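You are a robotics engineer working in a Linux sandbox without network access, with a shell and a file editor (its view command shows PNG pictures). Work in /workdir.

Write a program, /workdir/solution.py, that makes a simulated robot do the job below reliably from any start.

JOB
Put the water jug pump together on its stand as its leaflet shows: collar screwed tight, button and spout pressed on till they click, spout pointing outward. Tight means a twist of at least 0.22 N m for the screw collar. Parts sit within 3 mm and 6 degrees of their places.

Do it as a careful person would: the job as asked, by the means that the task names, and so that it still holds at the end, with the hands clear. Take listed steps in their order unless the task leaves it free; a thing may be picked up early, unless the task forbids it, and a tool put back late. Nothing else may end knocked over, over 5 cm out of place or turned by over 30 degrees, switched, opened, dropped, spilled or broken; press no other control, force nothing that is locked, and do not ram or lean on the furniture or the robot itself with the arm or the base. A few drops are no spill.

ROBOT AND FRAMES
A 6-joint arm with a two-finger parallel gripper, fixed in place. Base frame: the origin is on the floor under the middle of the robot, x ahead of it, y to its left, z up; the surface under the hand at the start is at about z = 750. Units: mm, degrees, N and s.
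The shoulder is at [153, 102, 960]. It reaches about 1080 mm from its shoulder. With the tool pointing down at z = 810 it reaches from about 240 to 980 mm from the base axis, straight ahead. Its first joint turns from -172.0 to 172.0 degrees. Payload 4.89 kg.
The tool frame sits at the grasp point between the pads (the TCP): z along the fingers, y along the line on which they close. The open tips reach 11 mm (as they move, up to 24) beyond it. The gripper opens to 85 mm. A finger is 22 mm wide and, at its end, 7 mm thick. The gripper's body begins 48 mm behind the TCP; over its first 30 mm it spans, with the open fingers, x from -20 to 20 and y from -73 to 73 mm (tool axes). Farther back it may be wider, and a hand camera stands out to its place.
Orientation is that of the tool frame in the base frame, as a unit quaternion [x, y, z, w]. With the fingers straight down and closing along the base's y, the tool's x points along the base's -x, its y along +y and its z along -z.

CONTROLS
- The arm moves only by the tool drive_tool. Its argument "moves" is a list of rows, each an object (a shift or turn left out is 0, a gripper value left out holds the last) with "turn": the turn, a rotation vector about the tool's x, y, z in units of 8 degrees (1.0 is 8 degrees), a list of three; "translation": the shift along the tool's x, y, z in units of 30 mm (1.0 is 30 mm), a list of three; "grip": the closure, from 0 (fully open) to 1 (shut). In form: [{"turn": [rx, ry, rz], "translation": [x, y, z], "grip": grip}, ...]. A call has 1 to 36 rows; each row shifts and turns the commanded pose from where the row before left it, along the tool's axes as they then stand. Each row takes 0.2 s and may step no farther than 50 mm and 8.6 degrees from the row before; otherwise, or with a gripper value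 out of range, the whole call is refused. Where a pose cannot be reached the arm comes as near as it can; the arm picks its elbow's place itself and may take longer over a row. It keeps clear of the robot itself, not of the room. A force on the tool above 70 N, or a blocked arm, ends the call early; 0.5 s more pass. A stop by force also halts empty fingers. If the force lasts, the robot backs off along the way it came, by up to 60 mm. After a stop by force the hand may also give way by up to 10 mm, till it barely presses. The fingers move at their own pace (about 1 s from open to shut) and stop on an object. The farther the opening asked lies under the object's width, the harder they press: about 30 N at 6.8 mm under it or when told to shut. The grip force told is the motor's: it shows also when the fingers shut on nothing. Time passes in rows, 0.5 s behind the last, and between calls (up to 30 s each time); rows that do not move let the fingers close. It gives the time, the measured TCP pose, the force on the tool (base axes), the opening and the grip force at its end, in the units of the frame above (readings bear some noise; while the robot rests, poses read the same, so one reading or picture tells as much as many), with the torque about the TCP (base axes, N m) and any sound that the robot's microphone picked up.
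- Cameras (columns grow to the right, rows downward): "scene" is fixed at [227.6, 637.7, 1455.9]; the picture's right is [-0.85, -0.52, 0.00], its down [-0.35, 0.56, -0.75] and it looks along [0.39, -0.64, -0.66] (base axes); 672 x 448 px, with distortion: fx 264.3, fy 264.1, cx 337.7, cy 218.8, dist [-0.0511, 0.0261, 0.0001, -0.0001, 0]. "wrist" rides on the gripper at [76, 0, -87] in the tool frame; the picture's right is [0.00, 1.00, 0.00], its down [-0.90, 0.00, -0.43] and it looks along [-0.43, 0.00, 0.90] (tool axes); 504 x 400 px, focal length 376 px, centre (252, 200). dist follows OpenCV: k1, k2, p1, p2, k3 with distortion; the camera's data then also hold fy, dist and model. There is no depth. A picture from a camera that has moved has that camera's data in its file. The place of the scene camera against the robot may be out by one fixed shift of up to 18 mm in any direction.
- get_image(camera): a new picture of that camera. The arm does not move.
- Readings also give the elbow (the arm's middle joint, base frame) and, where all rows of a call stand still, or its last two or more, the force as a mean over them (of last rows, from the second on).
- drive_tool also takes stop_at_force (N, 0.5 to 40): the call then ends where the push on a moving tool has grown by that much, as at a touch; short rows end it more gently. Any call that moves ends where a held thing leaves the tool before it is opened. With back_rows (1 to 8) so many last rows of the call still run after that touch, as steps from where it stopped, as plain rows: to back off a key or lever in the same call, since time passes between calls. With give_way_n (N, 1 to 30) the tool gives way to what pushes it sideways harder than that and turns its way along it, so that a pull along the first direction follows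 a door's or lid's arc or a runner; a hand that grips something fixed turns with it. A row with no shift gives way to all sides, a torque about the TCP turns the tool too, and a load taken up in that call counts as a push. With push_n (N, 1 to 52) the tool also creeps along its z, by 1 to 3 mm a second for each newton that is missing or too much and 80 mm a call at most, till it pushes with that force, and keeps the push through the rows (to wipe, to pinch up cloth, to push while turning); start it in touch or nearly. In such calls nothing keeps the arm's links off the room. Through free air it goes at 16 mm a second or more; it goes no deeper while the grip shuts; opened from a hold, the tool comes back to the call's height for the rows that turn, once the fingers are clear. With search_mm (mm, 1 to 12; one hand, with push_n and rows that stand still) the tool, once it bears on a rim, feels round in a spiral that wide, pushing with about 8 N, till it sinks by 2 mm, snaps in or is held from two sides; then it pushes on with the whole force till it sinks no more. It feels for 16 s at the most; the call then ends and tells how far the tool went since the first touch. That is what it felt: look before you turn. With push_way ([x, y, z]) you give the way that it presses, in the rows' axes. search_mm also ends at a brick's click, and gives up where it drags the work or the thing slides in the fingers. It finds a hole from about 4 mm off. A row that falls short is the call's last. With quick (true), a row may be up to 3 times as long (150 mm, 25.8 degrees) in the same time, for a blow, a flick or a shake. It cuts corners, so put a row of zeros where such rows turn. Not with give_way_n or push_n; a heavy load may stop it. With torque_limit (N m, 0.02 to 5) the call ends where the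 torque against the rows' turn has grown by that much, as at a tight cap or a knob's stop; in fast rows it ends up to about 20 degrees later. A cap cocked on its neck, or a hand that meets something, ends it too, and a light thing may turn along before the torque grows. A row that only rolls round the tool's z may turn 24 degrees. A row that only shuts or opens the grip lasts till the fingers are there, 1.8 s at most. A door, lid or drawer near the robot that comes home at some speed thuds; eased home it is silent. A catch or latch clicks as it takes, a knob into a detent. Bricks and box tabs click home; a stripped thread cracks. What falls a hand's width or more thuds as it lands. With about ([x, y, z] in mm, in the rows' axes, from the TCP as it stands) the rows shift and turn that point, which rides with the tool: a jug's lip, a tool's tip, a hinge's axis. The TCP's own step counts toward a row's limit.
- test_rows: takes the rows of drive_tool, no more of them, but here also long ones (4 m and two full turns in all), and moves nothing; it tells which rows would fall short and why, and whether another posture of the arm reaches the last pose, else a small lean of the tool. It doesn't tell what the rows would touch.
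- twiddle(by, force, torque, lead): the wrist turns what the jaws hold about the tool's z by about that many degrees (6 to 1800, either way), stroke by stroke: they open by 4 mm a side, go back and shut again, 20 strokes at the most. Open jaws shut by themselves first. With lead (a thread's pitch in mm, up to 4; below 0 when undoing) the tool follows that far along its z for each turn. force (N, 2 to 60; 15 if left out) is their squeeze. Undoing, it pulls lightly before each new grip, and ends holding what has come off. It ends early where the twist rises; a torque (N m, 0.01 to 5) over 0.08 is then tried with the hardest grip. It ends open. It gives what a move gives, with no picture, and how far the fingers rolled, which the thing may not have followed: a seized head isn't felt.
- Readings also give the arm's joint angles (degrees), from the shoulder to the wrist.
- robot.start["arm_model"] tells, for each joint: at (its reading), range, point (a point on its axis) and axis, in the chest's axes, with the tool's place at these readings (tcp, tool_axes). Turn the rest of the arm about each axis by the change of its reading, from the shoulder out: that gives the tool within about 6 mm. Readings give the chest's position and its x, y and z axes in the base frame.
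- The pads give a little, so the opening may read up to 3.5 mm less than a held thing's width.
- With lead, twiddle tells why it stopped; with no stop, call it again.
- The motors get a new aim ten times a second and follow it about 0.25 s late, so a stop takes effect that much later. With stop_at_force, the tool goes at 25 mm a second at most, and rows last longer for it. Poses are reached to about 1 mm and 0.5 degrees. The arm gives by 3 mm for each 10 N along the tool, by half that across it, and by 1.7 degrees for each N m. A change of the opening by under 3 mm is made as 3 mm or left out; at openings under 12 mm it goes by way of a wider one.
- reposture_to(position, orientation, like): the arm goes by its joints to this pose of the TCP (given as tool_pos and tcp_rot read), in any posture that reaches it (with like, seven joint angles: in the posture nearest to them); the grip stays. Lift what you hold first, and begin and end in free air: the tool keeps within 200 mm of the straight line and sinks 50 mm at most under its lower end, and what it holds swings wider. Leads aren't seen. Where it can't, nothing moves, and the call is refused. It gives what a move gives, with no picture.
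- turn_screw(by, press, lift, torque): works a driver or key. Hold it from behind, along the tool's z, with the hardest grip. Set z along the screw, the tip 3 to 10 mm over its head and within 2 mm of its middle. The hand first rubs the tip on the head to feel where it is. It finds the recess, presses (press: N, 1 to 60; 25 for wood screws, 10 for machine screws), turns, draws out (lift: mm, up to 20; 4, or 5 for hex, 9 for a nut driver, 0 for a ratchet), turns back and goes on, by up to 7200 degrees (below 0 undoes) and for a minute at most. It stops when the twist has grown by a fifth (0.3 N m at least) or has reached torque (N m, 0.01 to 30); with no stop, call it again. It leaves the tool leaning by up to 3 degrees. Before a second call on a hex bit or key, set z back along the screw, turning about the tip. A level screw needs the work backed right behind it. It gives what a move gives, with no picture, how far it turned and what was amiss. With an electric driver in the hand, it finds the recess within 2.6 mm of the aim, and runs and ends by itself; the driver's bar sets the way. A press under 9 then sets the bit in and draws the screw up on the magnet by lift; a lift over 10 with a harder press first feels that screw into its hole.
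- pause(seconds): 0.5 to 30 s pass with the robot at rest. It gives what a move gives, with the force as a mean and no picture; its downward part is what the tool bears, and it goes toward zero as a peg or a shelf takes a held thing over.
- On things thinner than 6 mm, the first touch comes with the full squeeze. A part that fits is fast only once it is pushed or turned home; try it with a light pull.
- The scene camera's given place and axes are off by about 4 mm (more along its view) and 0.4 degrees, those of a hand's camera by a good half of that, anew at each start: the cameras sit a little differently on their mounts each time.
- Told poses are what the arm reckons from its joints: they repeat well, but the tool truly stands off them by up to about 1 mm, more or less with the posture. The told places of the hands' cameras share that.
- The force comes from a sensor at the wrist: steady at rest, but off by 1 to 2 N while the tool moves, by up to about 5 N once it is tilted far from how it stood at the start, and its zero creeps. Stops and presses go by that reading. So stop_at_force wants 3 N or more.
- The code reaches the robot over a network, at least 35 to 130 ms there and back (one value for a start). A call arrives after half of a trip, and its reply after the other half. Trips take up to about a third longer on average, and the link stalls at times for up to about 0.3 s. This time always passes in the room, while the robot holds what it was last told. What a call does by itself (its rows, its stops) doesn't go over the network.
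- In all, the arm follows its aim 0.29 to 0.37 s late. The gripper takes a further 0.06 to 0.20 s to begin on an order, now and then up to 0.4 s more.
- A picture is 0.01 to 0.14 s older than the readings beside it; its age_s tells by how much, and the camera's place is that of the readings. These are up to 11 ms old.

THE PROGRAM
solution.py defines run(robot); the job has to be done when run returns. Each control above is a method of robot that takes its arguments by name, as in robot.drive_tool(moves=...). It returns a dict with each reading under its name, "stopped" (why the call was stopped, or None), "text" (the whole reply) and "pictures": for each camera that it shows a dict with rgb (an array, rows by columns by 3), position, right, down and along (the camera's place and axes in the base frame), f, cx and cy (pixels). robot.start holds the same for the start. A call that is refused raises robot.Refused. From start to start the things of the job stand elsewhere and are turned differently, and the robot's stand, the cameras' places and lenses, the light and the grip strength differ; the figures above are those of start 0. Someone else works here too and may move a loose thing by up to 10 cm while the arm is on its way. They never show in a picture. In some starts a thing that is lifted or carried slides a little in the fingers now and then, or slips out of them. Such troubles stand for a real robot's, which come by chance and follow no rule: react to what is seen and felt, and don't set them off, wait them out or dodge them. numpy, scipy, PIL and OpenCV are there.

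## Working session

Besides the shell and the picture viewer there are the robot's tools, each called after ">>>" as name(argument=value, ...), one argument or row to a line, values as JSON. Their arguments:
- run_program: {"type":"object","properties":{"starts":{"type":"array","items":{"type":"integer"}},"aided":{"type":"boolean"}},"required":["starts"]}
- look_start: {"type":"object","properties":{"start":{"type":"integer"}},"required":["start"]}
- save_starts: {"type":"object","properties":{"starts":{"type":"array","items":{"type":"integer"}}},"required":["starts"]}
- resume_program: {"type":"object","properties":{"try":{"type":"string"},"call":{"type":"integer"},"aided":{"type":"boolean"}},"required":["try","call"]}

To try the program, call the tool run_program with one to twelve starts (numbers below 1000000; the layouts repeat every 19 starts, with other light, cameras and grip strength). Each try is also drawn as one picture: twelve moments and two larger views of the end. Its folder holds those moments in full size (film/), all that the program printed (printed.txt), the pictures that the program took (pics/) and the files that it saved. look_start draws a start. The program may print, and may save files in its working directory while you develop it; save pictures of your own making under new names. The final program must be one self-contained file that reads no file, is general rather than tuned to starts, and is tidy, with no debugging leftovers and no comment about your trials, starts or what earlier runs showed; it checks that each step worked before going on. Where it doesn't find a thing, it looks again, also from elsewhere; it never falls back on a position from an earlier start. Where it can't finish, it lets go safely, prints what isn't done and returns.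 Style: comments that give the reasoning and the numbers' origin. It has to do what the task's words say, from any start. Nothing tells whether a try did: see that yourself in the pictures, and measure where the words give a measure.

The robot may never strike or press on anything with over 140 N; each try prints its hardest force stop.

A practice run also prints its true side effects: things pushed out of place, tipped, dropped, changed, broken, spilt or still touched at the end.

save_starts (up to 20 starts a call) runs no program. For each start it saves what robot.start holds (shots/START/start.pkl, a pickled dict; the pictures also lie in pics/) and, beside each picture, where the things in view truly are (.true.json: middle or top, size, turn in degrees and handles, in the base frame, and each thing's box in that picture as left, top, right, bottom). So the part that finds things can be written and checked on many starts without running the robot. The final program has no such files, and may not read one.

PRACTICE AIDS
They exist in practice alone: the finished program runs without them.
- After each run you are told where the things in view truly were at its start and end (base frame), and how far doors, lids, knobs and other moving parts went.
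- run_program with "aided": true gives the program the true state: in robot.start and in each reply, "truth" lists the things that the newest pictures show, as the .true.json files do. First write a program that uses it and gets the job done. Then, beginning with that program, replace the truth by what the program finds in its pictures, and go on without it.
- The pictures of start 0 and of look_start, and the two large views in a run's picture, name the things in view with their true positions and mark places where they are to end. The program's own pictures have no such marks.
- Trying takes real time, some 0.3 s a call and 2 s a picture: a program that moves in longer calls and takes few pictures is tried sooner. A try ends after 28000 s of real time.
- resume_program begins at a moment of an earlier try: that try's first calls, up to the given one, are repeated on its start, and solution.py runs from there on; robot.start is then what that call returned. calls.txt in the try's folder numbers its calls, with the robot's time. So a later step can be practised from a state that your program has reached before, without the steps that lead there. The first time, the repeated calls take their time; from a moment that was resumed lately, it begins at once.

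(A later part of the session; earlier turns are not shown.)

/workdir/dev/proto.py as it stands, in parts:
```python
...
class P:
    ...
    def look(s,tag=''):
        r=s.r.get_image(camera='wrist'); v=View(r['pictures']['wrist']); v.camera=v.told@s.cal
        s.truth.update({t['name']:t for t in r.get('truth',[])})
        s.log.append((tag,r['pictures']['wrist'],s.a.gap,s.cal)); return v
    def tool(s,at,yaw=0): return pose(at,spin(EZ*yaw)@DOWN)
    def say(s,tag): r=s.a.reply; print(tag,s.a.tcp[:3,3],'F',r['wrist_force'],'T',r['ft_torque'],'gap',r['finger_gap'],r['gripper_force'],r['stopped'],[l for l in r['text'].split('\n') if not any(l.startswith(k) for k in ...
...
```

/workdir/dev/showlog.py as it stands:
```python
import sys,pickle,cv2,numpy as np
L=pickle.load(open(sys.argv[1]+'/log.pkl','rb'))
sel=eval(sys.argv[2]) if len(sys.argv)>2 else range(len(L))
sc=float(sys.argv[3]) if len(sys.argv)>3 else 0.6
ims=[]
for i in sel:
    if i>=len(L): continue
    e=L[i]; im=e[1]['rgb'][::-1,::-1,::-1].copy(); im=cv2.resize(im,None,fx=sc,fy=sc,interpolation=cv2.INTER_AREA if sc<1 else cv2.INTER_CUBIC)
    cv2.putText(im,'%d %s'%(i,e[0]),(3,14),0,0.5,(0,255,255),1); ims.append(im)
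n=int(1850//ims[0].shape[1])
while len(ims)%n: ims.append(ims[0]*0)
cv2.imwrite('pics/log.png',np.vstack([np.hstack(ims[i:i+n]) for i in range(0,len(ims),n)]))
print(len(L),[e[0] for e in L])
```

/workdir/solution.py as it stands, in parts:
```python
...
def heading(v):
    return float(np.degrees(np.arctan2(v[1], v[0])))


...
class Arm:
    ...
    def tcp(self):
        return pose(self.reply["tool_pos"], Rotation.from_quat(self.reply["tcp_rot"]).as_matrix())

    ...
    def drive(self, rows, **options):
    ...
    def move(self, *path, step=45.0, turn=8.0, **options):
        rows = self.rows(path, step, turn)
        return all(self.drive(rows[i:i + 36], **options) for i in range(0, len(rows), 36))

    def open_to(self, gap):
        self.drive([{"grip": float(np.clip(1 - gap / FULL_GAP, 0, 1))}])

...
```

```bash
cd /workdir && cut -c1-200 runs/012_start0/printed.txt | head -24; python3 dev/showlog.py runs/012_start0 "range(0,24)"
```

```text
cal [-1.55 -0.39 -0.05  0.08  0.34 -0.84 -2.72 -0.43  0.2   0.08] 0.24265469602405368 [635.18 -59.28 749.95]
neck bung [614.04 274.21 753.97] 0.5664492581626854 0.3484564635445244
at [614.  274.4 783.5] F [0.4, 0.5, 0.4] T [-0.05, 0.06, 0.01] gap 69.1 0.1 None []
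grip [614.1 274.4 785.3] F [0.4, 0.2, 3.5] T [0.0, 0.07, 0.01] gap 46.1 2.5 None ['mean force: [0.37, 0.2, 2.42]']
lifted [ 613.7  274.1 1000.5] F [0.2, 0.8, 0.0] T [-0.11, 0.03, 0.0] gap 45.4 0.0 None []
inhand [ 0.91 -0.1   0.27] [-0.15  0.33  0.  ] 0.1404170223707892
LOST [635.7 -58.  863.4] F [0.4, 0.5, 0.5] T [-0.07, 0.05, 0.01] gap 45.4 0.0 None []
neck bung [614.18 278.7  753.65] 1.2677314121294958 0.4412197853952088
at [613.9 279.3 783.1] F [-0.1, 0.3, 0.5] T [-0.04, -0.01, 0.0] gap 69.1 0.0 None []
grip [614.3 279.1 786. ] F [-1.0, -0.3, 6.7] T [0.07, 0.07, 0.02] gap 43.6 5.3 None ['mean force: [-0.64, -0.27, 4.78]']
lifted [613.1 278.8 999.5] F [0.3, 0.5, -0.8] T [-0.08, 0.03, 0.0] gap 46.1 0.0 None []
inhand [ 0.48 -0.24  0.69] [ 0.09 -1.44  0.  ] 0.18641167830651859
LOST [634.7 -58.5 863.6] F [0.0, 0.5, 0.4] T [-0.06, -0.01, 0.01] gap 46.1 0.0 None []
neck bung [614.96 284.79 748.64] 1.2138555356599945 0.745636154138928
at [615.1 285.3 789. ] F [0.3, 0.3, 1.8] T [0.03, 0.03, 0.0] gap 69.8 0.2 stopped in row 2: the force on the tool changed by as much as was asked; the commanded pose now lies on the row's line, as far
grip [615.6 285.1 792.9] F [0.3, -0.8, 8.3] T [0.39, 0.02, 0.0] gap 45.4 0.9 None ['mean force: [0.23, -0.47, 6.46]']
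lifted [ 613.3  284.5 1000.4] F [0.1, 0.3, 0.2] T [-0.04, 0.02, -0.01] gap 45.4 0.0 None []
inhand [-0.31 -0.34 -0.17] [ 0.32  1.74 -0.02] 0.10806979930668617
LOST [634.1 -57.9 875.9] F [0.6, 0.6, 0.9] T [-0.07, 0.08, 0.01] gap 45.4 0.0 None []
pump body [749.4  234.43 758.46] 2.009276667959849 0.3199979202717313
at [750.1 234.  816.2] F [0.6, 0.7, 0.2] T [-0.09, 0.07, 0.02] gap 65.9 0.0 None []
grip [750.1 234.1 816.4] F [0.7, 0.2, 0.8] T [-0.02, 0.08, 0.02] gap 51.5 24.8 None ['mean force: [0.61, 0.47, 0.8]']
lifted [750.  234.  999.2] F [0.3, 0.5, -0.8] T [-0.08, 0.04, 0.0] gap 51.5 25.0 None []
inhand [-0.22  1.4  -0.75] [ 1.75 -0.18 -0.65] 0.26363828531222216
75 ['cal', 'cal', 'cal', 'cal', '', 'neck bung', 'neck bung', 'bung held', 'above', 'lost', '', 'neck bung', 'neck bung', 'bung held', 'above', 'lost', '', 'neck bung', 'neck bung', 'bung held', 'above', 'lost', '', 'pump body', 'pump body', 'body held', 'above', 'seated', 'after', '', 'riser tube', 'riser tube', 'riser held', 'above', 'lost', '', 'riser tube', 'riser tube', 'riser held', 'above', 'lost', '', 'riser tube', 'riser tube', 'riser held', 'above', 'lost', '', 'valve ring', 'valve ring', 'ring held', 'above', 'seated', 'after', 'ringpush', '', 'pump spring', 'pump spring', 'spring held', 'above', 'seated', 'after', '', 'pump bellows', 'pump bellows', 'bellows held', 'above', 'seated', 'after', '', 'screw collar', 'screw collar', 'collar held', 'above', 'seated']
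```

View /workdir/pics/log.png

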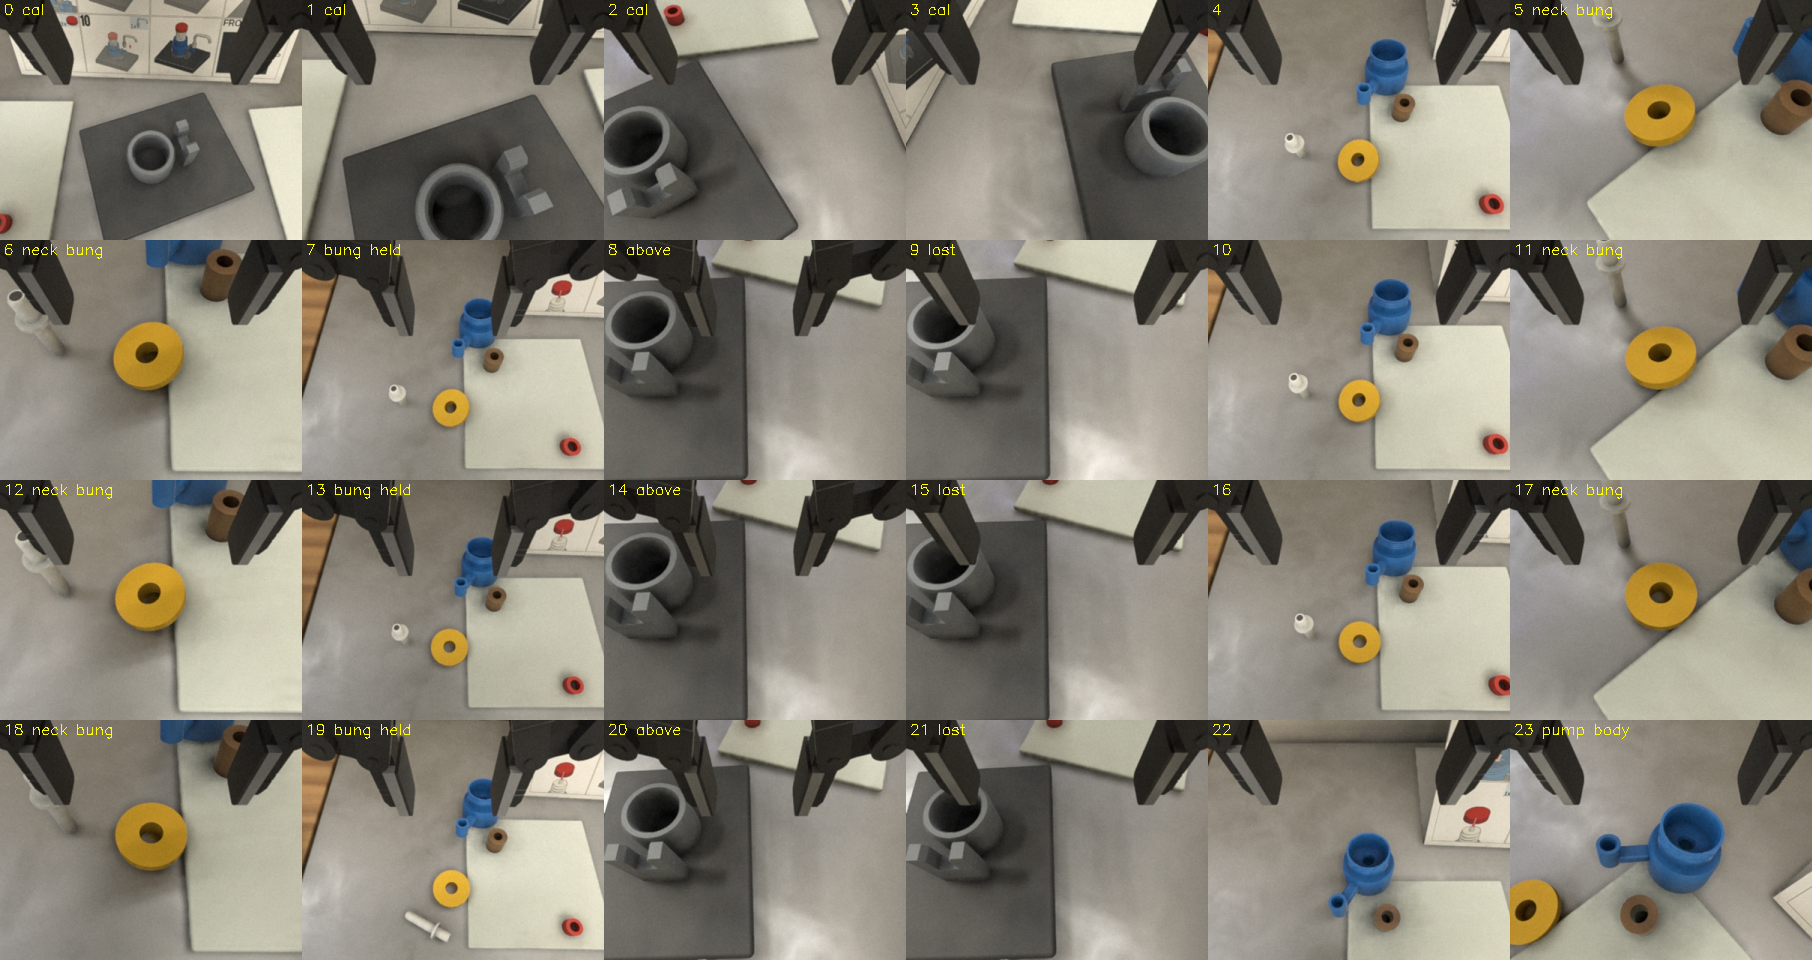

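>>> run_program(
  starts=[14],
  aided=true,
)

```text
start 14: the program ran to its end; ended at 276 s after 187 calls; force stops 0; side effects: pu collar is still touched; picture: runs/013_start14/film.png
truly, at the start (base frame, mm): pump stand middle [652.0, 84.0, 790.0], turned -96.0 degrees; neck bung middle [683.0, 525.0, 758.0], turned 90.0 degrees; pump body middle [568.0, 265.0, 786.0], turned 96.0 degrees; riser tube middle [438.0, 277.0, 784.0], turned 75.0 degrees; valve ring middle [780.0, 328.0, 757.0], turned 76.0 degrees; pump spring middle [497.0, 161.0, 782.0], turned -57.0 degrees; pump bellows middle [531.0, -226.0, 790.0], turned -80.0 degrees; screw collar middle [419.0, -186.0, 760.0], turned 152.0 degrees; press button middle [458.0, -87.0, 759.0], turned -167.0 degrees; pump spout middle [670.0, -199.0, 808.0], turned -90.0 degrees; pump parts board middle [615.0, 315.0, 770.0], turned -90.0 degrees
truly, at the end (base frame, mm): pump stand middle [652.0, 84.0, 790.0], turned -96.0 degrees; pump body middle [652.0, 79.0, 821.0], turned -97.0 degrees; pump bellows middle [655.0, 100.0, 876.0], turned -76.0 degrees; screw collar middle [655.0, 99.0, 854.0], turned 152.0 degrees; press button middle [458.0, -87.0, 759.0], turned -167.0 degrees; pump spout middle [670.0, -199.0, 808.0], turned -90.0 degrees; pump leaflet middle [877.0, 85.0, 883.0], turned -91.0 degrees; pump parts board middle [615.0, 315.0, 770.0], turned -90.0 degrees; spout board middle [615.0, -165.0, 764.0], turned -90.0 degrees
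0.08, -0.24, 0.44]']
TRUE {'name': 'pump spring', 'centre': [654.0, 98.0, 861.0], 'size': [30.0, 30.0, 65.0], 'yaw': -57.0, 'tilt': 0, 'foot_top_z': [828.0, 893.0]}
pump bellows [ 530.46 -227.43  758.16] 0.3725291050600559 0.5673316519042424
at [ 530.5 -227.8  812.1] F [0.0, -0.4, 0.4] T [0.05, -0.01, 0.0] gap 57.2 0.0 None []
grip [ 530.4 -227.8  812.1] F [0.0, -0.3, 1.0] T [0.05, 0.02, 0.0] gap 39.6 19.3 None ['mean force: [0.06, -0.44, 0.81]']
lifted [ 531.1 -227.4 1001.3] F [-0.2, 0.0, -0.2] T [-0.01, -0.03, -0.01] gap 39.6 19.6 None []
inhand [ 0.51 -0.27  0.23] [-0.24  0.2   0.03] 0.6237096367444235
seat [654.2  97.9 898.7] F [0.1, -0.1, 1.3] T [-0.01, -0.02, 0.0] gap 39.6 19.4 stopped in row 22: the force on the tool changed by as much as was asked; the commanded pose now lies on the row's line, as far along as the tool got []
part z 95.12300917173832 xy [ 0.14 -0.14]
push8 [654.2  97.9 898.7] F [-1.2, -0.2, 7.5] T [0.02, 0.08, 0.01] gap 39.6 19.6 None ['mean force: [-1.28, -0.11, 6.81]']
51.49292332192215
open [654.1  97.9 898.7] F [-0.2, -0.3, 0.8] T [0.04, -0.02, -0.01] gap 48.0 0.0 None ['mean force: [-0.1, -0.22, 0.84]']
TRUE {'name': 'pump bellows', 'centre': [654.0, 99.0, 876.0], 'size': [49.0, 49.0, 64.0], 'yaw': -79.0, 'tilt': 0, 'foot_top_z': [844.0, 908.0]}
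screw collar [ 418.33 -187.35  749.91] 0.719467095764626 0.63824304073872
at [ 419.5 -187.2  778.4] F [0.0, -0.6, 0.8] T [0.09, 0.0, 0.0] gap 74.0 0.1 None []
grip [ 419.5 -187.2  778.5] F [-0.2, -0.5, 1.0] T [0.07, -0.02, -0.02] gap 58.9 32.3 None ['mean force: [-0.11, -0.37, 1.01]']
lifted [ 418.6 -187.3  999.3] F [0.2, 0.0, 0.0] T [0.0, 0.04, -0.04] gap 58.9 32.1 None []
inhand [0.71 0.22 0.85] [ 0.09 -0.27  0.03] 0.4957086680152511
seat [655.7  97.9 873.3] F [0.1, -0.6, 0.8] T [0.08, -0.02, -0.01] gap 58.9 31.9 stopped in row 28: the force on the tool changed by as much as was asked; the commanded pose now lies on the row's line, as far along as the tool got []
part z 95.66035715533576 xy [-0.06  0.18]
push8 [655.7  97.9 873.2] F [-1.3, -0.7, 7.5] T [0.1, 0.05, -0.01] gap 58.9 32.2 None ['mean force: [-1.4, -0.32, 6.82]']
51.93027130551968
[[ -0.11   0.99   0.   654.23]
 [ -0.99  -0.11   0.    97.85]
 [  0.     0.     1.   749.87]
 [  0.     0.     0.     1.  ]] 43.5 [[ 0.88  0.47 -0.03  2.12]
 [ 0.47 -0.88 -0.    0.06]
 [-0.02 -0.01 -1.   27.72]
 [ 0.    0.    0.    1.  ]] [[ 1.    0.    0.    0.75]
 [-0.    1.   -0.    3.39]
 [-0.    0.    1.   -4.89]
 [ 0.    0.    0.    1.  ]]
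```

```bash
cd /workdir && cut -c1-190 runs/013_start14/printed.txt | head -64; tail -4 runs/013_start14/calls.txt | cut -c1-200; python3 dev/showlog.py runs/013_start14 "range(29,59)"
```

```text
cal [ 1.19  0.77 -0.13 -0.49  0.75  3.39 -4.89  0.01  0.07 -0.05] 0.7518291855148456 [654.23  97.85 749.87]
neck bung [684.74 524.08 750.17] 0.36651562831530327 0.8930094253035409
at [685.3 523.7 779.7] F [0.1, 0.0, 0.6] T [-0.02, 0.01, -0.02] gap 69.2 0.1 None []
grip [685.3 523.7 779.7] F [0.2, 0.1, 0.6] T [-0.04, 0.02, 0.0] gap 52.8 25.6 None ['mean force: [-0.15, -0.08, 0.59]']
lifted [684.9 523.6 977.4] F [-0.1, -0.3, 0.1] T [0.05, -0.03, -0.01] gap 46.0 0.0 stopped in row 5: the held thing left the tool; the commanded pose is now the measured one []
inhand [-0.4   0.11  0.19] [-0.04  0.1   0.  ] 0.14238076089565216
LOST [654.7  99.  860.9] F [-0.5, -0.5, 0.3] T [0.05, -0.08, -0.02] gap 46.0 0.1 None []
neck bung [686.22 532.48 750.03] 0.42372580887717004 0.8940692321223943
at [686.2 532.5 779.4] F [-0.6, -0.5, 0.1] T [0.06, -0.09, 0.01] gap 70.0 0.1 None []
grip [686.2 532.5 779.4] F [-0.3, -0.1, 0.5] T [0.01, -0.04, 0.0] gap 52.4 19.5 None ['mean force: [-0.28, -0.2, 0.36]']
lifted [ 685.5  532.1 1000. ] F [0.2, -0.3, -0.4] T [0.05, 0.04, -0.04] gap 52.4 19.4 None []
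inhand [-0.09 -0.12 -0.15] [-0.26  0.16 -0.02] 0.7668005043896752
seat [654.5  97.7 836.4] F [0.1, -0.3, 1.0] T [0.02, 0.0, 0.01] gap 52.4 19.6 stopped in row 10: the force on the tool changed by as much as was asked; the commanded pose now lies on the row
part z 57.005677672306774 xy [0.25 0.35]
push15 [654.8  98.  835.3] F [-0.5, 1.4, 13.7] T [0.07, 0.25, 0.04] gap 52.4 19.6 None ['mean force: [-1.87, 0.34, 11.82]']
55.7755549288878
open [654.8  98.  835.3] F [0.1, -0.4, 0.8] T [0.04, 0.01, 0.0] gap 60.4 0.1 None ['mean force: [-0.01, -0.48, 0.65]']
TRUE {'name': 'neck bung', 'centre': [654.0, 99.0, 815.0], 'size': [53.0, 53.0, 16.0], 'yaw': -173.0, 'tilt': 0, 'foot_top_z': [807.0, 823.0]}
pump body [571.19 242.81 757.55] 0.23107819863157958 0.7631762488856133
at [571.4 242.1 815.7] F [-0.3, -0.1, 0.5] T [-0.01, -0.04, 0.0] gap 66.4 0.1 None []
grip [571.4 242.1 815.7] F [-0.3, -0.4, 0.7] T [0.03, -0.01, 0.0] gap 50.0 25.7 None ['mean force: [-0.28, -0.29, 0.71]']
lifted [ 571.2  242.3 1000.1] F [-0.4, -0.4, -0.6] T [0.03, -0.05, -0.02] gap 50.0 26.2 None []
inhand [-0.21 -0.19  0.86] [0.06 0.21 0.33] 0.7430049609648514
seat [654.7  98.6 850.9] F [-0.1, -0.7, 1.1] T [0.1, 0.01, 0.0] gap 50.0 26.0 stopped in row 17: the force on the tool changed by as much as was asked; the commanded pose now lies on the row
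part z 43.75371121114836 xy [0.03 0.66]
push15 [655.3  98.4 849.9] F [-3.2, -0.5, 13.1] T [0.1, 0.11, 0.0] gap 50.0 25.7 None ['mean force: [-2.29, -0.36, 11.76]']
42.62362536133219
open [655.2  98.5 849.9] F [-0.5, -0.2, 0.3] T [0.03, -0.06, -0.02] gap 58.0 0.0 None ['mean force: [-0.27, -0.21, 0.59]']
TRUE {'name': 'pump body', 'centre': [652.0, 78.0, 822.0], 'size': [106.0, 64.0, 57.0], 'yaw': -98.0, 'tilt': 0, 'foot_top_z': [793.0, 850.0]}
riser tube [438.78 276.28 749.61] 0.13722124815976527 0.6654117662786497
at [437.6 274.8 834.9] F [-0.2, -0.4, 0.5] T [0.05, -0.02, 0.0] gap 27.6 0.0 None []
grip [437.6 274.8 834.9] F [-0.2, 0.0, 0.7] T [0.0, -0.01, 0.01] gap 12.0 25.3 None ['mean force: [-0.2, -0.28, 0.63]']
lifted [ 437.8  275.3 1001. ] F [-0.2, -0.2, 0.3] T [0.02, -0.04, -0.01] gap 12.0 25.2 None []
inhand [-0.48 -0.22  0.41] [ 0.08 -0.72 -0.  ] 0.487194251304695
seat [653.   96.9 866.8] F [0.5, -0.8, 1.1] T [0.12, 0.06, 0.0] gap 12.0 25.4 stopped in row 27: the force on the tool changed by as much as was asked; the commanded pose now lies on the row
part z 32.04563838789852 xy [ 0.69 -0.05]
push6 [652.9  96.9 866.8] F [-0.9, -0.5, 5.4] T [0.07, 0.04, 0.01] gap 12.0 25.9 None ['mean force: [-0.87, -0.6, 5.17]']
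31.915552538082352
open [653.   96.9 866.8] F [0.3, -0.4, 0.8] T [0.05, 0.06, 0.01] gap 15.9 0.1 None ['mean force: [0.17, -0.6, 0.65]']
TRUE {'name': 'riser tube', 'centre': [653.0, 98.0, 816.0], 'size': [22.0, 22.0, 68.0], 'yaw': 83.0, 'tilt': 0, 'foot_top_z': [782.0, 850.0]}
valve ring [781.41 326.9  749.68] 0.6881789878416642 0.8391590069445877
at [781.4 327.2 781.9] F [-0.2, -0.2, 0.4] T [0.03, -0.03, 0.0] gap 38.0 0.1 None []
grip [781.4 327.2 781.8] F [-0.2, -0.3, 0.4] T [0.04, -0.02, 0.0] gap 21.2 26.1 None ['mean force: [-0.08, -0.51, 0.43]']
lifted [780.9 327.1 999.5] F [0.2, -0.1, 0.4] T [0.01, 0.02, -0.02] gap 21.2 25.5 None []
inhand [0.21 0.11 0.43] [-0.16 -0.25  0.01] 0.624446907217645
seat [655.2  98.  875.2] F [-0.1, -0.5, 0.6] T [0.07, 0.0, 0.0] gap 21.2 25.7 None []
part z 93.65210563109622 xy [0.19 0.5 ]
open [655.2  98.  875.2] F [-0.2, -0.4, 0.6] T [0.05, -0.03, -0.01] gap 26.4 0.1 None ['mean force: [-0.05, -0.44, 0.46]']
TRUE {'name': 'valve ring', 'centre': [654.0, 99.0, 838.0], 'size': [22.0, 22.0, 14.0], 'yaw': 74.0, 'tilt': 0, 'foot_top_z': [831.0, 845.0]}
ringpush [654.7  97.4 869.2] F [-1.2, -0.5, 5.0] T [0.06, 0.0, -0.01] gap 14.0 0.1 None []
push10 [654.7  97.4 869.1] F [-2.5, -0.3, 10.0] T [0.03, 0.05, -0.01] gap 14.0 0.1 None ['mean force: [-2.51, -0.45, 9.37]']
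{'name': 'valve ring', 'centre': [654.0, 99.0, 838.0], 'size': [22.0, 22.0, 14.0], 'yaw': 74.0, 'tilt': 0, 'foot_top_z': [831.0, 845.0]} 51.60000000000002
pump spring [497.24 161.18 749.85] 0.558991664589181 0.6206915267694965
at [497.9 160.8 814.3] F [0.1, 0.0, 0.4] T [-0.01, 0.02, -0.01] gap 45.2 0.1 None []
grip [497.9 160.8 814.3] F [-1.1, -0.4, 3.4] T [0.04, -0.03, -0.01] gap 29.6 32.2 None ['mean force: [-0.48, -0.25, 2.05]']
lifted [ 497.5  161.1 1000.2] F [-0.1, 0.0, -0.3] T [-0.02, 0.01, -0.02] gap 29.6 32.2 None []
inhand [0.44 0.59 0.56] [ 0.43 -0.19 -0.1 ] 0.6268783588892335
seat [654.4  97.7 892.5] F [0.3, -0.1, 0.9] T [-0.01, 0.01, -0.01] gap 29.6 32.3 stopped in row 14: the force on the tool changed by as much as was asked; the commanded pose now lies on the 
part z 78.7348087115979 xy [0.43 0.3 ]
open [654.4  97.7 892.5] F [0.1, -0.1, 0.4] T [0.0, 0.03, -0.01] gap 37.2 0.1 None ['mean force: [0.08, -0.24, 0.44]']
TRUE {'name': 'pump spring', 'centre': [654.0, 98.0, 861.0], 'size': [30.0, 30.0, 65.0], 'yaw': -57.0, 'tilt': 0, 'foot_top_z': [828.0, 893.0]}
pump bellows [ 530.46 -227.43  758.16] 0.3725291050600559 0.5673316519042424
at [ 530.5 -227.8  812.1] F [0.0, -0.4, 0.4] T [0.05, -0.01, 0.0] gap 57.2 0.0 None []
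grip [ 530.4 -227.8  812.1] F [0.0, -0.3, 1.0] T [0.05, 0.02, 0.0] gap 39.6 19.3 None ['mean force: [0.06, -0.44, 0.81]']
184 267.5 s get_image
185 273.6 s drive_tool
186 273.7 s get_image
187 275.7 s drive_tool
59 ['cal', 'cal', 'cal', 'cal', '', 'neck bung', 'neck bung', 'bung held', 'above', 'lost', '', 'neck bung', 'neck bung', 'bung held', 'above', 'seated', 'after', '', 'pump body', 'pump body', 'body held', 'above', 'seated', 'after', '', 'riser tube', 'riser tube', 'riser held', 'above', 'seated', 'after', '', 'valve ring', 'valve ring', 'ring held', 'above', 'seated', 'after', 'ringpush', '', 'pump spring', 'pump spring', 'spring held', 'above', 'seated', 'after', '', 'pump bellows', 'pump bellows', 'bellows held', 'above', 'seated', 'after', '', 'screw collar', 'screw collar', 'collar held', 'above', 'seated']
```

View /workdir/pics/log.png

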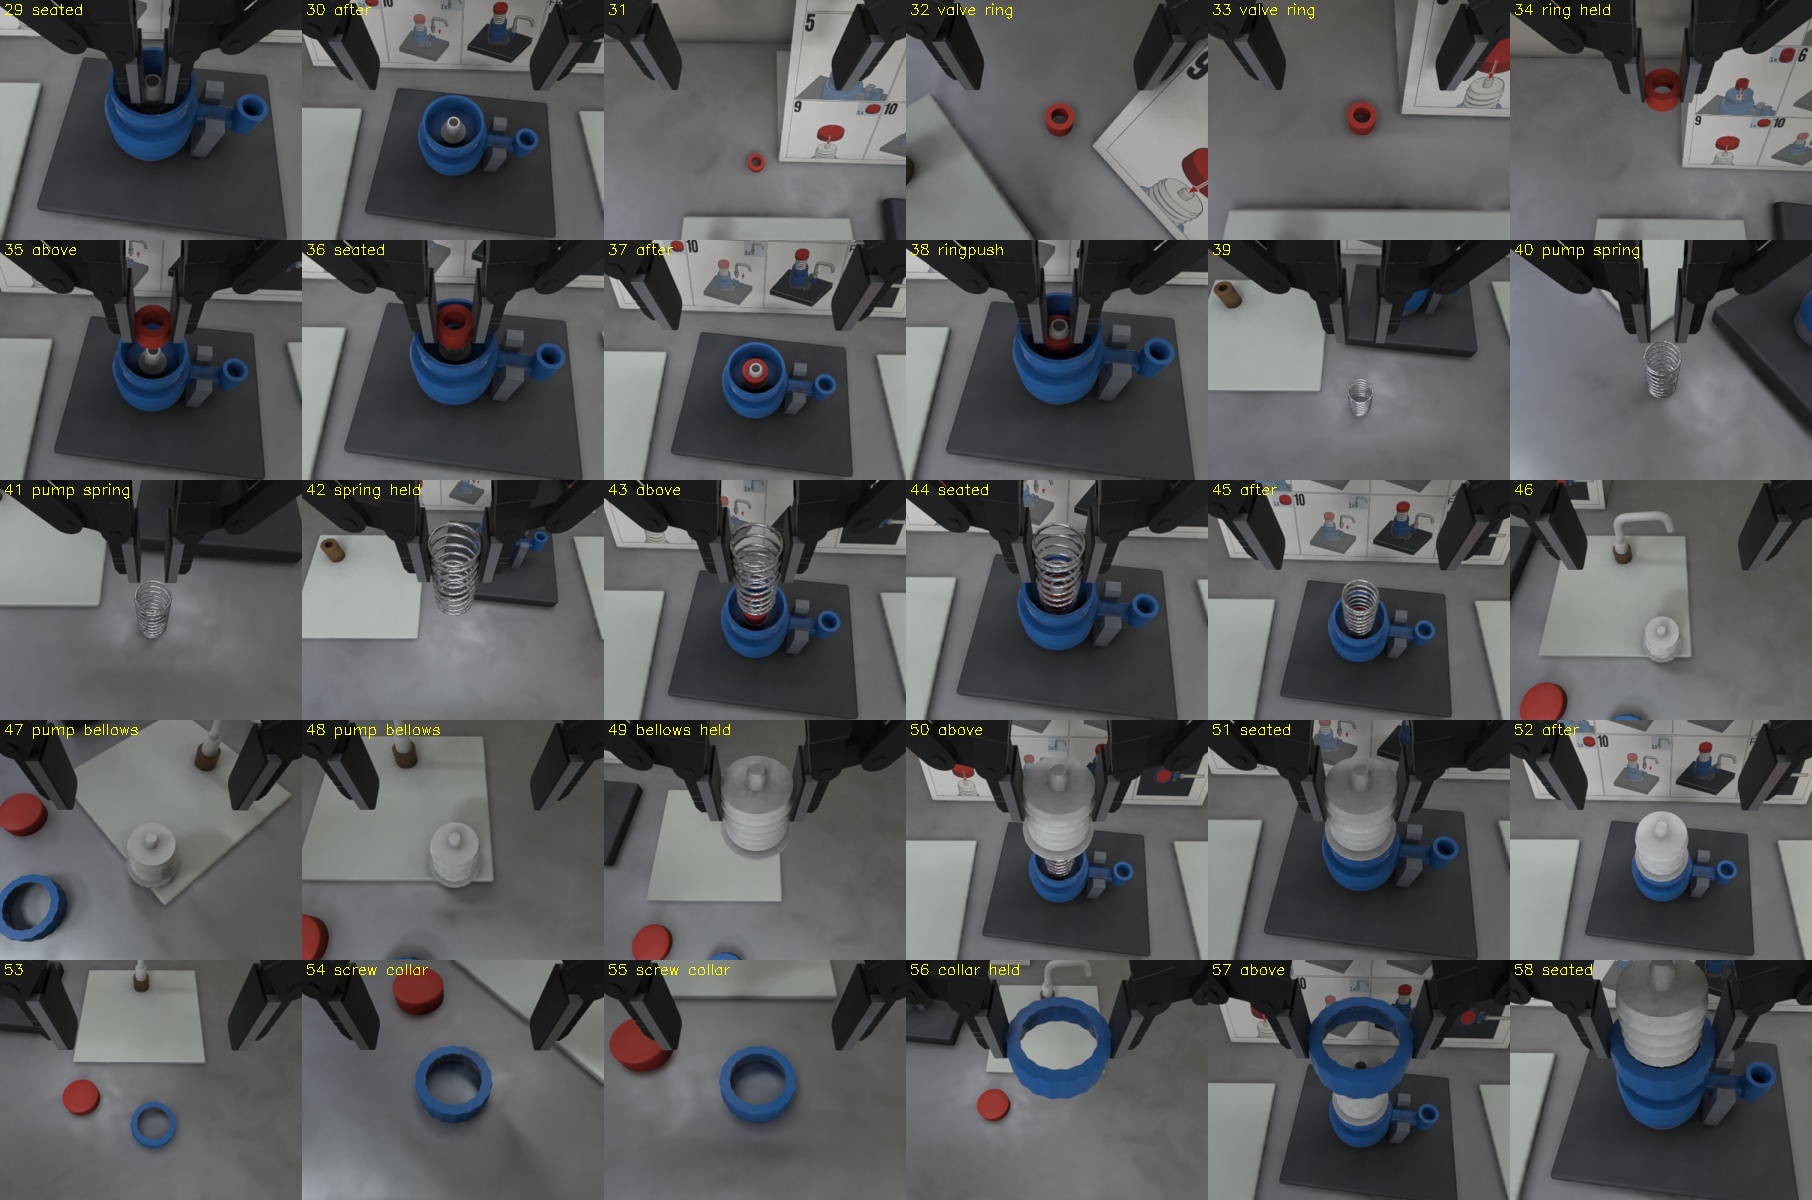

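```bash
cd /workdir && cat > dev/p4.py <<'E'
def job(s):
    a=s.a; s.say('begin')
    for k in range(4):
        a.reply=s.r.twiddle(by=360,force=20,torque=0.3,lead=3); a.aim=a.tcp
        s.say('twiddle'); print(a.reply['text']); s.look('tw'); print(s.truth['screw collar'],s.truth['pump body'],s.truth['pump stand'])
E
cat src/[a-e]_*.py dev/proto.py dev/p4.py > solution.py
```

```text
(no output)
```

>>> resume_program(
  try="013_start14",
  call=187,
  aided=true,
)

```text
start 14: the program ran to its end; ended at 379 s after 8 calls; force stops 0; side effects: none; picture: runs/014_start14/film.png
truly, at the start (base frame, mm): pump stand middle [652.0, 84.0, 790.0], turned -96.0 degrees; neck bung middle [683.0, 525.0, 758.0], turned 90.0 degrees; pump body middle [568.0, 265.0, 786.0], turned 96.0 degrees; riser tube middle [438.0, 277.0, 784.0], turned 75.0 degrees; valve ring middle [780.0, 328.0, 757.0], turned 76.0 degrees; pump spring middle [497.0, 161.0, 782.0], turned -57.0 degrees; pump bellows middle [531.0, -226.0, 790.0], turned -80.0 degrees; screw collar middle [419.0, -186.0, 760.0], turned 152.0 degrees; press button middle [458.0, -87.0, 759.0], turned -167.0 degrees; pump spout middle [670.0, -199.0, 808.0], turned -90.0 degrees; pump parts board middle [615.0, 315.0, 770.0], turned -90.0 degrees
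truly, at the end (base frame, mm): pump stand middle [652.0, 84.0, 790.0], turned -96.0 degrees; pump body middle [652.0, 78.0, 822.0], turned -96.0 degrees; pump bellows middle [654.0, 99.0, 876.0], turned -77.0 degrees; screw collar middle [655.0, 99.0, 847.0], turned -33.0 degrees; press button middle [458.0, -87.0, 759.0], turned -167.0 degrees; pump spout middle [670.0, -199.0, 808.0], turned -90.0 degrees; pump leaflet middle [877.0, 85.0, 883.0], turned -91.0 degrees; pump parts board middle [615.0, 315.0, 770.0], turned -90.0 degrees; spout board middle [615.0, -165.0, 764.0], turned -90.0 degrees
9.0], 'size': [59.0, 59.0, 20.0], 'yaw': 155.0, 'tilt': 0, 'foot_top_z': [839.0, 859.0]} {'name': 'pump body', 'centre': [651.0, 79.0, 822.0], 'size': [106.0, 64.0, 57.0], 'yaw': -97.0, 'tilt': 0, 'foot_top_z': [793.0, 850.0]} {'name': 'pump stand', 'centre': [652.0, 84.0, 790.0], 'size': [190.0, 150.0, 80.0], 'yaw': -96.0, 'tilt': 0, 'foot_top_z': [750.0, 830.0]}
twiddle [653.   99.  880.4] F [0.1, -0.3, 0.7] T [0.06, 0.02, -0.02] gap 40.0 32.5 the grip shut on nothing ['mean force: [-0.17, -0.47, 1.83]', 'strokes: 3']
clock: 366.2
tool_pos: [653.0, 99.0, 880.4]
tcp_rot: [0.125, 0.992, -0.003, 0.02]
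wrist_force: [0.1, -0.3, 0.7]
mean force: [-0.17, -0.47, 1.83]
ft_torque: [0.06, 0.02, -0.02]
finger_gap: 40.0
gripper_force: 32.5
joint angles: [-3.2, 22.5, 0.0, 104.2, 128.9, 90.6, 11.1]
elbow: [223.0, -1.9, 1352.8]
chest position: [0.0, 0.0, 960.1]
chest axes: [[1.0, 0.0, 0.0], [0.0, 1.0, 0.0], [0.0, 0.0, 1.0]]
fingers rolled: 180.0
strokes: 3
stopped: the grip shut on nothing
{'name': 'screw collar', 'centre': [653.0, 99.0, 847.0], 'size': [59.0, 59.0, 20.0], 'yaw': -31.0, 'tilt': 0, 'foot_top_z': [837.0, 857.0]} {'name': 'pump body', 'centre': [652.0, 79.0, 822.0], 'size': [106.0, 64.0, 57.0], 'yaw': -95.0, 'tilt': 0, 'foot_top_z': [793.0, 850.0]} {'name': 'pump stand', 'centre': [652.0, 84.0, 790.0], 'size': [190.0, 150.0, 80.0], 'yaw': -96.0, 'tilt': 0, 'foot_top_z': [750.0, 830.0]}
twiddle [654.   98.3 880.8] F [-0.6, -0.5, 0.2] T [0.05, -0.07, 0.0] gap 58.9 0.0 the twist at the wrist rose to the torque asked for ['mean force: [-0.97, -0.1, 0.41]', 'strokes: 2']
clock: 379.4
tool_pos: [654.0, 98.3, 880.8]
tcp_rot: [0.204, 0.979, -0.004, 0.017]
wrist_force: [-0.6, -0.5, 0.2]
mean force: [-0.97, -0.1, 0.41]
ft_torque: [0.05, -0.07, 0.0]
finger_gap: 58.9
gripper_force: 0.0
joint angles: [-3.2, 22.7, 0.0, 103.7, 128.3, 90.8, 20.3]
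elbow: [224.0, -2.0, 1352.2]
chest position: [0.0, 0.0, 960.1]
chest axes: [[1.0, 0.0, 0.0], [0.0, 1.0, 0.0], [0.0, 0.0, 1.0]]
fingers rolled: 1.0
strokes: 2
stopped: the twist at the wrist rose to the torque asked for
{'name': 'screw collar', 'centre': [655.0, 99.0, 847.0], 'size': [59.0, 59.0, 20.0], 'yaw': -33.0, 'tilt': 0, 'foot_top_z': [837.0, 857.0]} {'name': 'pump body', 'centre': [652.0, 78.0, 822.0], 'size': [106.0, 64.0, 57.0], 'yaw': -96.0, 'tilt': 0, 'foot_top_z': [793.0, 850.0]} {'name': 'pump stand', 'centre': [652.0, 84.0, 790.0], 'size': [190.0, 150.0, 80.0], 'yaw': -96.0, 'tilt': 0, 'foot_top_z': [750.0, 830.0]}
```

```bash
cd /workdir && grep -v -E '^(chest|elbow|joint|clock|finger_gap|gripper_f|wrist_f|ft_t)' runs/014_start14/printed.txt | cut -c1-300 | head -40; python3 dev/showlog.py runs/014_start14 "range(0,4)" 0.9
```

```text
begin [655.6  98.2 873.2] F [-1.3, -0.7, 7.5] T [0.1, 0.05, -0.01] gap 58.9 32.1 None ['mean force: [-1.4, -0.32, 6.82]']
twiddle [653.2  97.8 871.9] F [0.2, -0.5, 0.5] T [0.06, 0.05, 0.01] gap 72.8 0.0 None ['mean force: [0.21, -0.42, 0.52]', 'strokes: 4']
tool_pos: [653.2, 97.8, 871.9]
tcp_rot: [-0.005, 1.0, -0.006, 0.014]
mean force: [0.21, -0.42, 0.52]
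fingers rolled: 360.0
strokes: 4
{'name': 'screw collar', 'centre': [654.0, 99.0, 851.0], 'size': [59.0, 59.0, 20.0], 'yaw': 153.0, 'tilt': 0, 'foot_top_z': [841.0, 861.0]} {'name': 'pump body', 'centre': [651.0, 78.0, 822.0], 'size': [106.0, 64.0, 57.0], 'yaw': -98.0, 'tilt': 0, 'foot_top_z': [793.0, 850.0]} {'name': 'pump stand',
twiddle [653.4  98.7 872.1] F [-0.3, -0.5, 0.4] T [0.06, -0.04, -0.01] gap 72.4 0.0 None ['mean force: [-0.32, -0.55, 0.44]', 'strokes: 4']
tool_pos: [653.4, 98.7, 872.1]
tcp_rot: [-0.009, 1.0, -0.007, 0.016]
mean force: [-0.32, -0.55, 0.44]
fingers rolled: 360.0
strokes: 4
{'name': 'screw collar', 'centre': [654.0, 99.0, 849.0], 'size': [59.0, 59.0, 20.0], 'yaw': 155.0, 'tilt': 0, 'foot_top_z': [839.0, 859.0]} {'name': 'pump body', 'centre': [651.0, 79.0, 822.0], 'size': [106.0, 64.0, 57.0], 'yaw': -97.0, 'tilt': 0, 'foot_top_z': [793.0, 850.0]} {'name': 'pump stand',
twiddle [653.   99.  880.4] F [0.1, -0.3, 0.7] T [0.06, 0.02, -0.02] gap 40.0 32.5 the grip shut on nothing ['mean force: [-0.17, -0.47, 1.83]', 'strokes: 3']
tool_pos: [653.0, 99.0, 880.4]
tcp_rot: [0.125, 0.992, -0.003, 0.02]
mean force: [-0.17, -0.47, 1.83]
fingers rolled: 180.0
strokes: 3
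stopped: the grip shut on nothing
{'name': 'screw collar', 'centre': [653.0, 99.0, 847.0], 'size': [59.0, 59.0, 20.0], 'yaw': -31.0, 'tilt': 0, 'foot_top_z': [837.0, 857.0]} {'name': 'pump body', 'centre': [652.0, 79.0, 822.0], 'size': [106.0, 64.0, 57.0], 'yaw': -95.0, 'tilt': 0, 'foot_top_z': [793.0, 850.0]} {'name': 'pump stand',
twiddle [654.   98.3 880.8] F [-0.6, -0.5, 0.2] T [0.05, -0.07, 0.0] gap 58.9 0.0 the twist at the wrist rose to the torque asked for ['mean force: [-0.97, -0.1, 0.41]', 'strokes: 2']
tool_pos: [654.0, 98.3, 880.8]
tcp_rot: [0.204, 0.979, -0.004, 0.017]
mean force: [-0.97, -0.1, 0.41]
fingers rolled: 1.0
strokes: 2
stopped: the twist at the wrist rose to the torque asked for
{'name': 'screw collar', 'centre': [655.0, 99.0, 847.0], 'size': [59.0, 59.0, 20.0], 'yaw': -33.0, 'tilt': 0, 'foot_top_z': [837.0, 857.0]} {'name': 'pump body', 'centre': [652.0, 78.0, 822.0], 'size': [106.0, 64.0, 57.0], 'yaw': -96.0, 'tilt': 0, 'foot_top_z': [793.0, 850.0]} {'name': 'pump stand',
4 ['tw', 'tw', 'tw', 'tw']
```

View /workdir/pics/log.png

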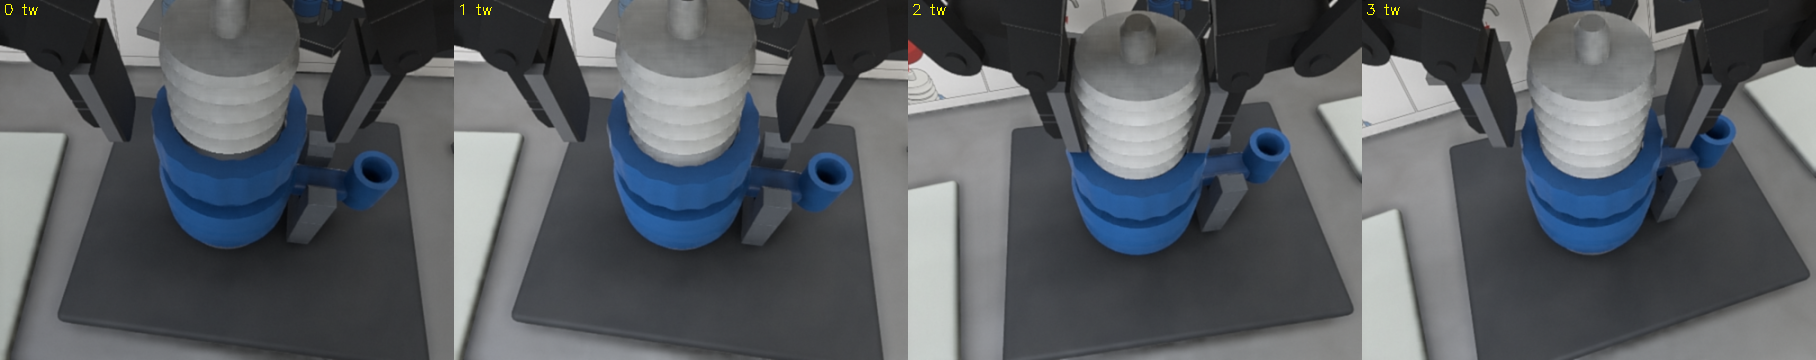

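```bash
cd /workdir && cat > dev/p4.py <<'E'
def job(s):
    a=s.a; s.say('begin'); C=np.array([654.4,97.85,0])
    def tr(): s.look('tw'); print('   ',[(s.truth[k]['centre'],s.truth[k]['yaw']) for k in ('screw collar','pump body','pump stand')])
    a.open_to(68); z=750+96+19.2
    stop=False
    for k in range(9):
        a.move(s.tool(C+[0,0,z],0)); a.move(s.tool(C+[0,0,z],88)); a.open_to(50); s.say('grip')
        a.drive([{'turn':[0,0,1.5]}]*15,push_n=4,torque_limit=0.12); s.say('stroke'); print('   yaw',heading(-a.tcp[:3,0])); tr()
        if a.reply['stopped']: break
        a.aim=a.tcp; a.open_to(68)
    a.aim=a.tcp
    for k in range(22):
        a.drive([{'turn':[0,0,0.25]}]); s.say('step'); print('   yaw',heading(-a.tcp[:3,0])); tr()
        if abs(a.reply['ft_torque'][2])>0.9: break
E
cat src/[a-e]_*.py dev/proto.py dev/p4.py > solution.py
```

```text
(no output)
```

>>> resume_program(
  try="013_start14",
  call=187,
  aided=true,
)

```text
start 14: the program ran to its end; ended at 365 s after 60 calls; force stops 0; side effects: pu collar is still touched; picture: runs/015_start14/film.png
truly, at the start (base frame, mm): pump stand middle [652.0, 84.0, 790.0], turned -96.0 degrees; neck bung middle [683.0, 525.0, 758.0], turned 90.0 degrees; pump body middle [568.0, 265.0, 786.0], turned 96.0 degrees; riser tube middle [438.0, 277.0, 784.0], turned 75.0 degrees; valve ring middle [780.0, 328.0, 757.0], turned 76.0 degrees; pump spring middle [497.0, 161.0, 782.0], turned -57.0 degrees; pump bellows middle [531.0, -226.0, 790.0], turned -80.0 degrees; screw collar middle [419.0, -186.0, 760.0], turned 152.0 degrees; press button middle [458.0, -87.0, 759.0], turned -167.0 degrees; pump spout middle [670.0, -199.0, 808.0], turned -90.0 degrees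; pump parts board middle [615.0, 315.0, 770.0], turned -90.0 degrees
truly, at the end (base frame, mm): pump stand middle [652.0, 84.0, 790.0], turned -96.0 degrees; pump body middle [652.0, 78.0, 822.0], turned -99.0 degrees; pump bellows middle [656.0, 99.0, 876.0], turned -79.0 degrees; screw collar middle [655.0, 99.0, 847.0], turned -40.0 degrees; press button middle [458.0, -87.0, 759.0], turned -167.0 degrees; pump spout middle [670.0, -199.0, 808.0], turned -90.0 degrees; pump leaflet middle [877.0, 85.0, 883.0], turned -91.0 degrees; pump parts board middle [615.0, 315.0, 770.0], turned -90.0 degrees; spout board middle [615.0, -165.0, 764.0], turned -90.0 degrees
 F [-1.5, 0.1, 0.6] T [0.08, 0.01, -0.05] gap 58.9 27.0 None []
   yaw 80.59430040632925
    [([654.0, 99.0, 847.0], -29.0), ([652.0, 78.0, 822.0], -96.0), ([652.0, 84.0, 790.0], -96.0)]
step [654.9  98.2 863.5] F [0.1, -0.4, 0.2] T [0.11, 0.0, 0.0] gap 58.9 26.4 None []
   yaw 78.55514056755182
    [([654.0, 99.0, 847.0], -31.0), ([652.0, 78.0, 822.0], -98.0), ([652.0, 84.0, 790.0], -96.0)]
step [655.3  98.  863.6] F [1.7, -1.0, 0.3] T [0.01, -0.17, 0.24] gap 58.9 27.0 None []
   yaw 76.92594994354995
    [([655.0, 99.0, 847.0], -33.0), ([652.0, 78.0, 822.0], -99.0), ([652.0, 84.0, 790.0], -96.0)]
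step [655.4  98.  863.5] F [0.2, -1.2, 0.1] T [0.08, -0.05, 0.39] gap 58.9 26.5 None []
   yaw 75.13740536314454
    [([655.0, 99.0, 847.0], -34.0), ([652.0, 78.0, 822.0], -99.0), ([652.0, 84.0, 790.0], -96.0)]
step [655.5  98.1 863.5] F [-0.1, -0.6, 0.4] T [0.1, -0.1, 0.45] gap 58.9 26.5 None []
   yaw 73.41929801035522
    [([655.0, 99.0, 847.0], -35.0), ([652.0, 78.0, 822.0], -99.0), ([652.0, 84.0, 790.0], -96.0)]
step [655.5  97.8 863.6] F [0.3, -0.1, 0.3] T [0.0, -0.02, 0.4] gap 58.4 32.4 None []
   yaw 71.03544990264332
    [([655.0, 99.0, 847.0], -35.0), ([652.0, 78.0, 822.0], -99.0), ([652.0, 84.0, 790.0], -96.0)]
step [655.5  97.9 863.6] F [0.0, -0.4, 0.0] T [0.05, -0.02, 0.36] gap 58.4 31.7 None []
   yaw 69.06429005445847
    [([655.0, 99.0, 847.0], -35.0), ([652.0, 78.0, 822.0], -99.0), ([652.0, 84.0, 790.0], -96.0)]
step [655.6  97.9 863.6] F [0.6, -0.6, 0.3] T [0.07, 0.04, 0.44] gap 58.0 30.6 None []
   yaw 67.31649082887031
    [([655.0, 99.0, 847.0], -36.0), ([652.0, 78.0, 822.0], -99.0), ([652.0, 84.0, 790.0], -96.0)]
step [655.4  97.7 863.7] F [2.4, -2.1, 0.6] T [0.08, 0.0, 0.64] gap 58.0 31.1 None []
   yaw 65.66324563795916
    [([655.0, 99.0, 847.0], -37.0), ([652.0, 78.0, 822.0], -99.0), ([652.0, 84.0, 790.0], -96.0)]
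step [655.6  98.  863.6] F [1.1, -0.5, 0.6] T [0.08, 0.04, 0.74] gap 58.0 30.8 None []
   yaw 63.85296064280736
    [([655.0, 99.0, 847.0], -38.0), ([652.0, 78.0, 822.0], -99.0), ([652.0, 84.0, 790.0], -96.0)]
step [655.5  97.8 863.6] F [1.7, -1.9, 0.3] T [-0.03, -0.09, 0.85] gap 58.0 30.7 None []
   yaw 61.848918042845625
    [([655.0, 99.0, 847.0], -39.0), ([652.0, 78.0, 822.0], -99.0), ([652.0, 84.0, 790.0], -96.0)]
step [655.5  97.8 863.6] F [2.8, 0.4, 0.3] T [0.07, -0.07, 0.99] gap 58.0 30.5 None []
   yaw 60.100589529022656
    [([655.0, 99.0, 847.0], -40.0), ([652.0, 78.0, 822.0], -99.0), ([652.0, 84.0, 790.0], -96.0)]
```

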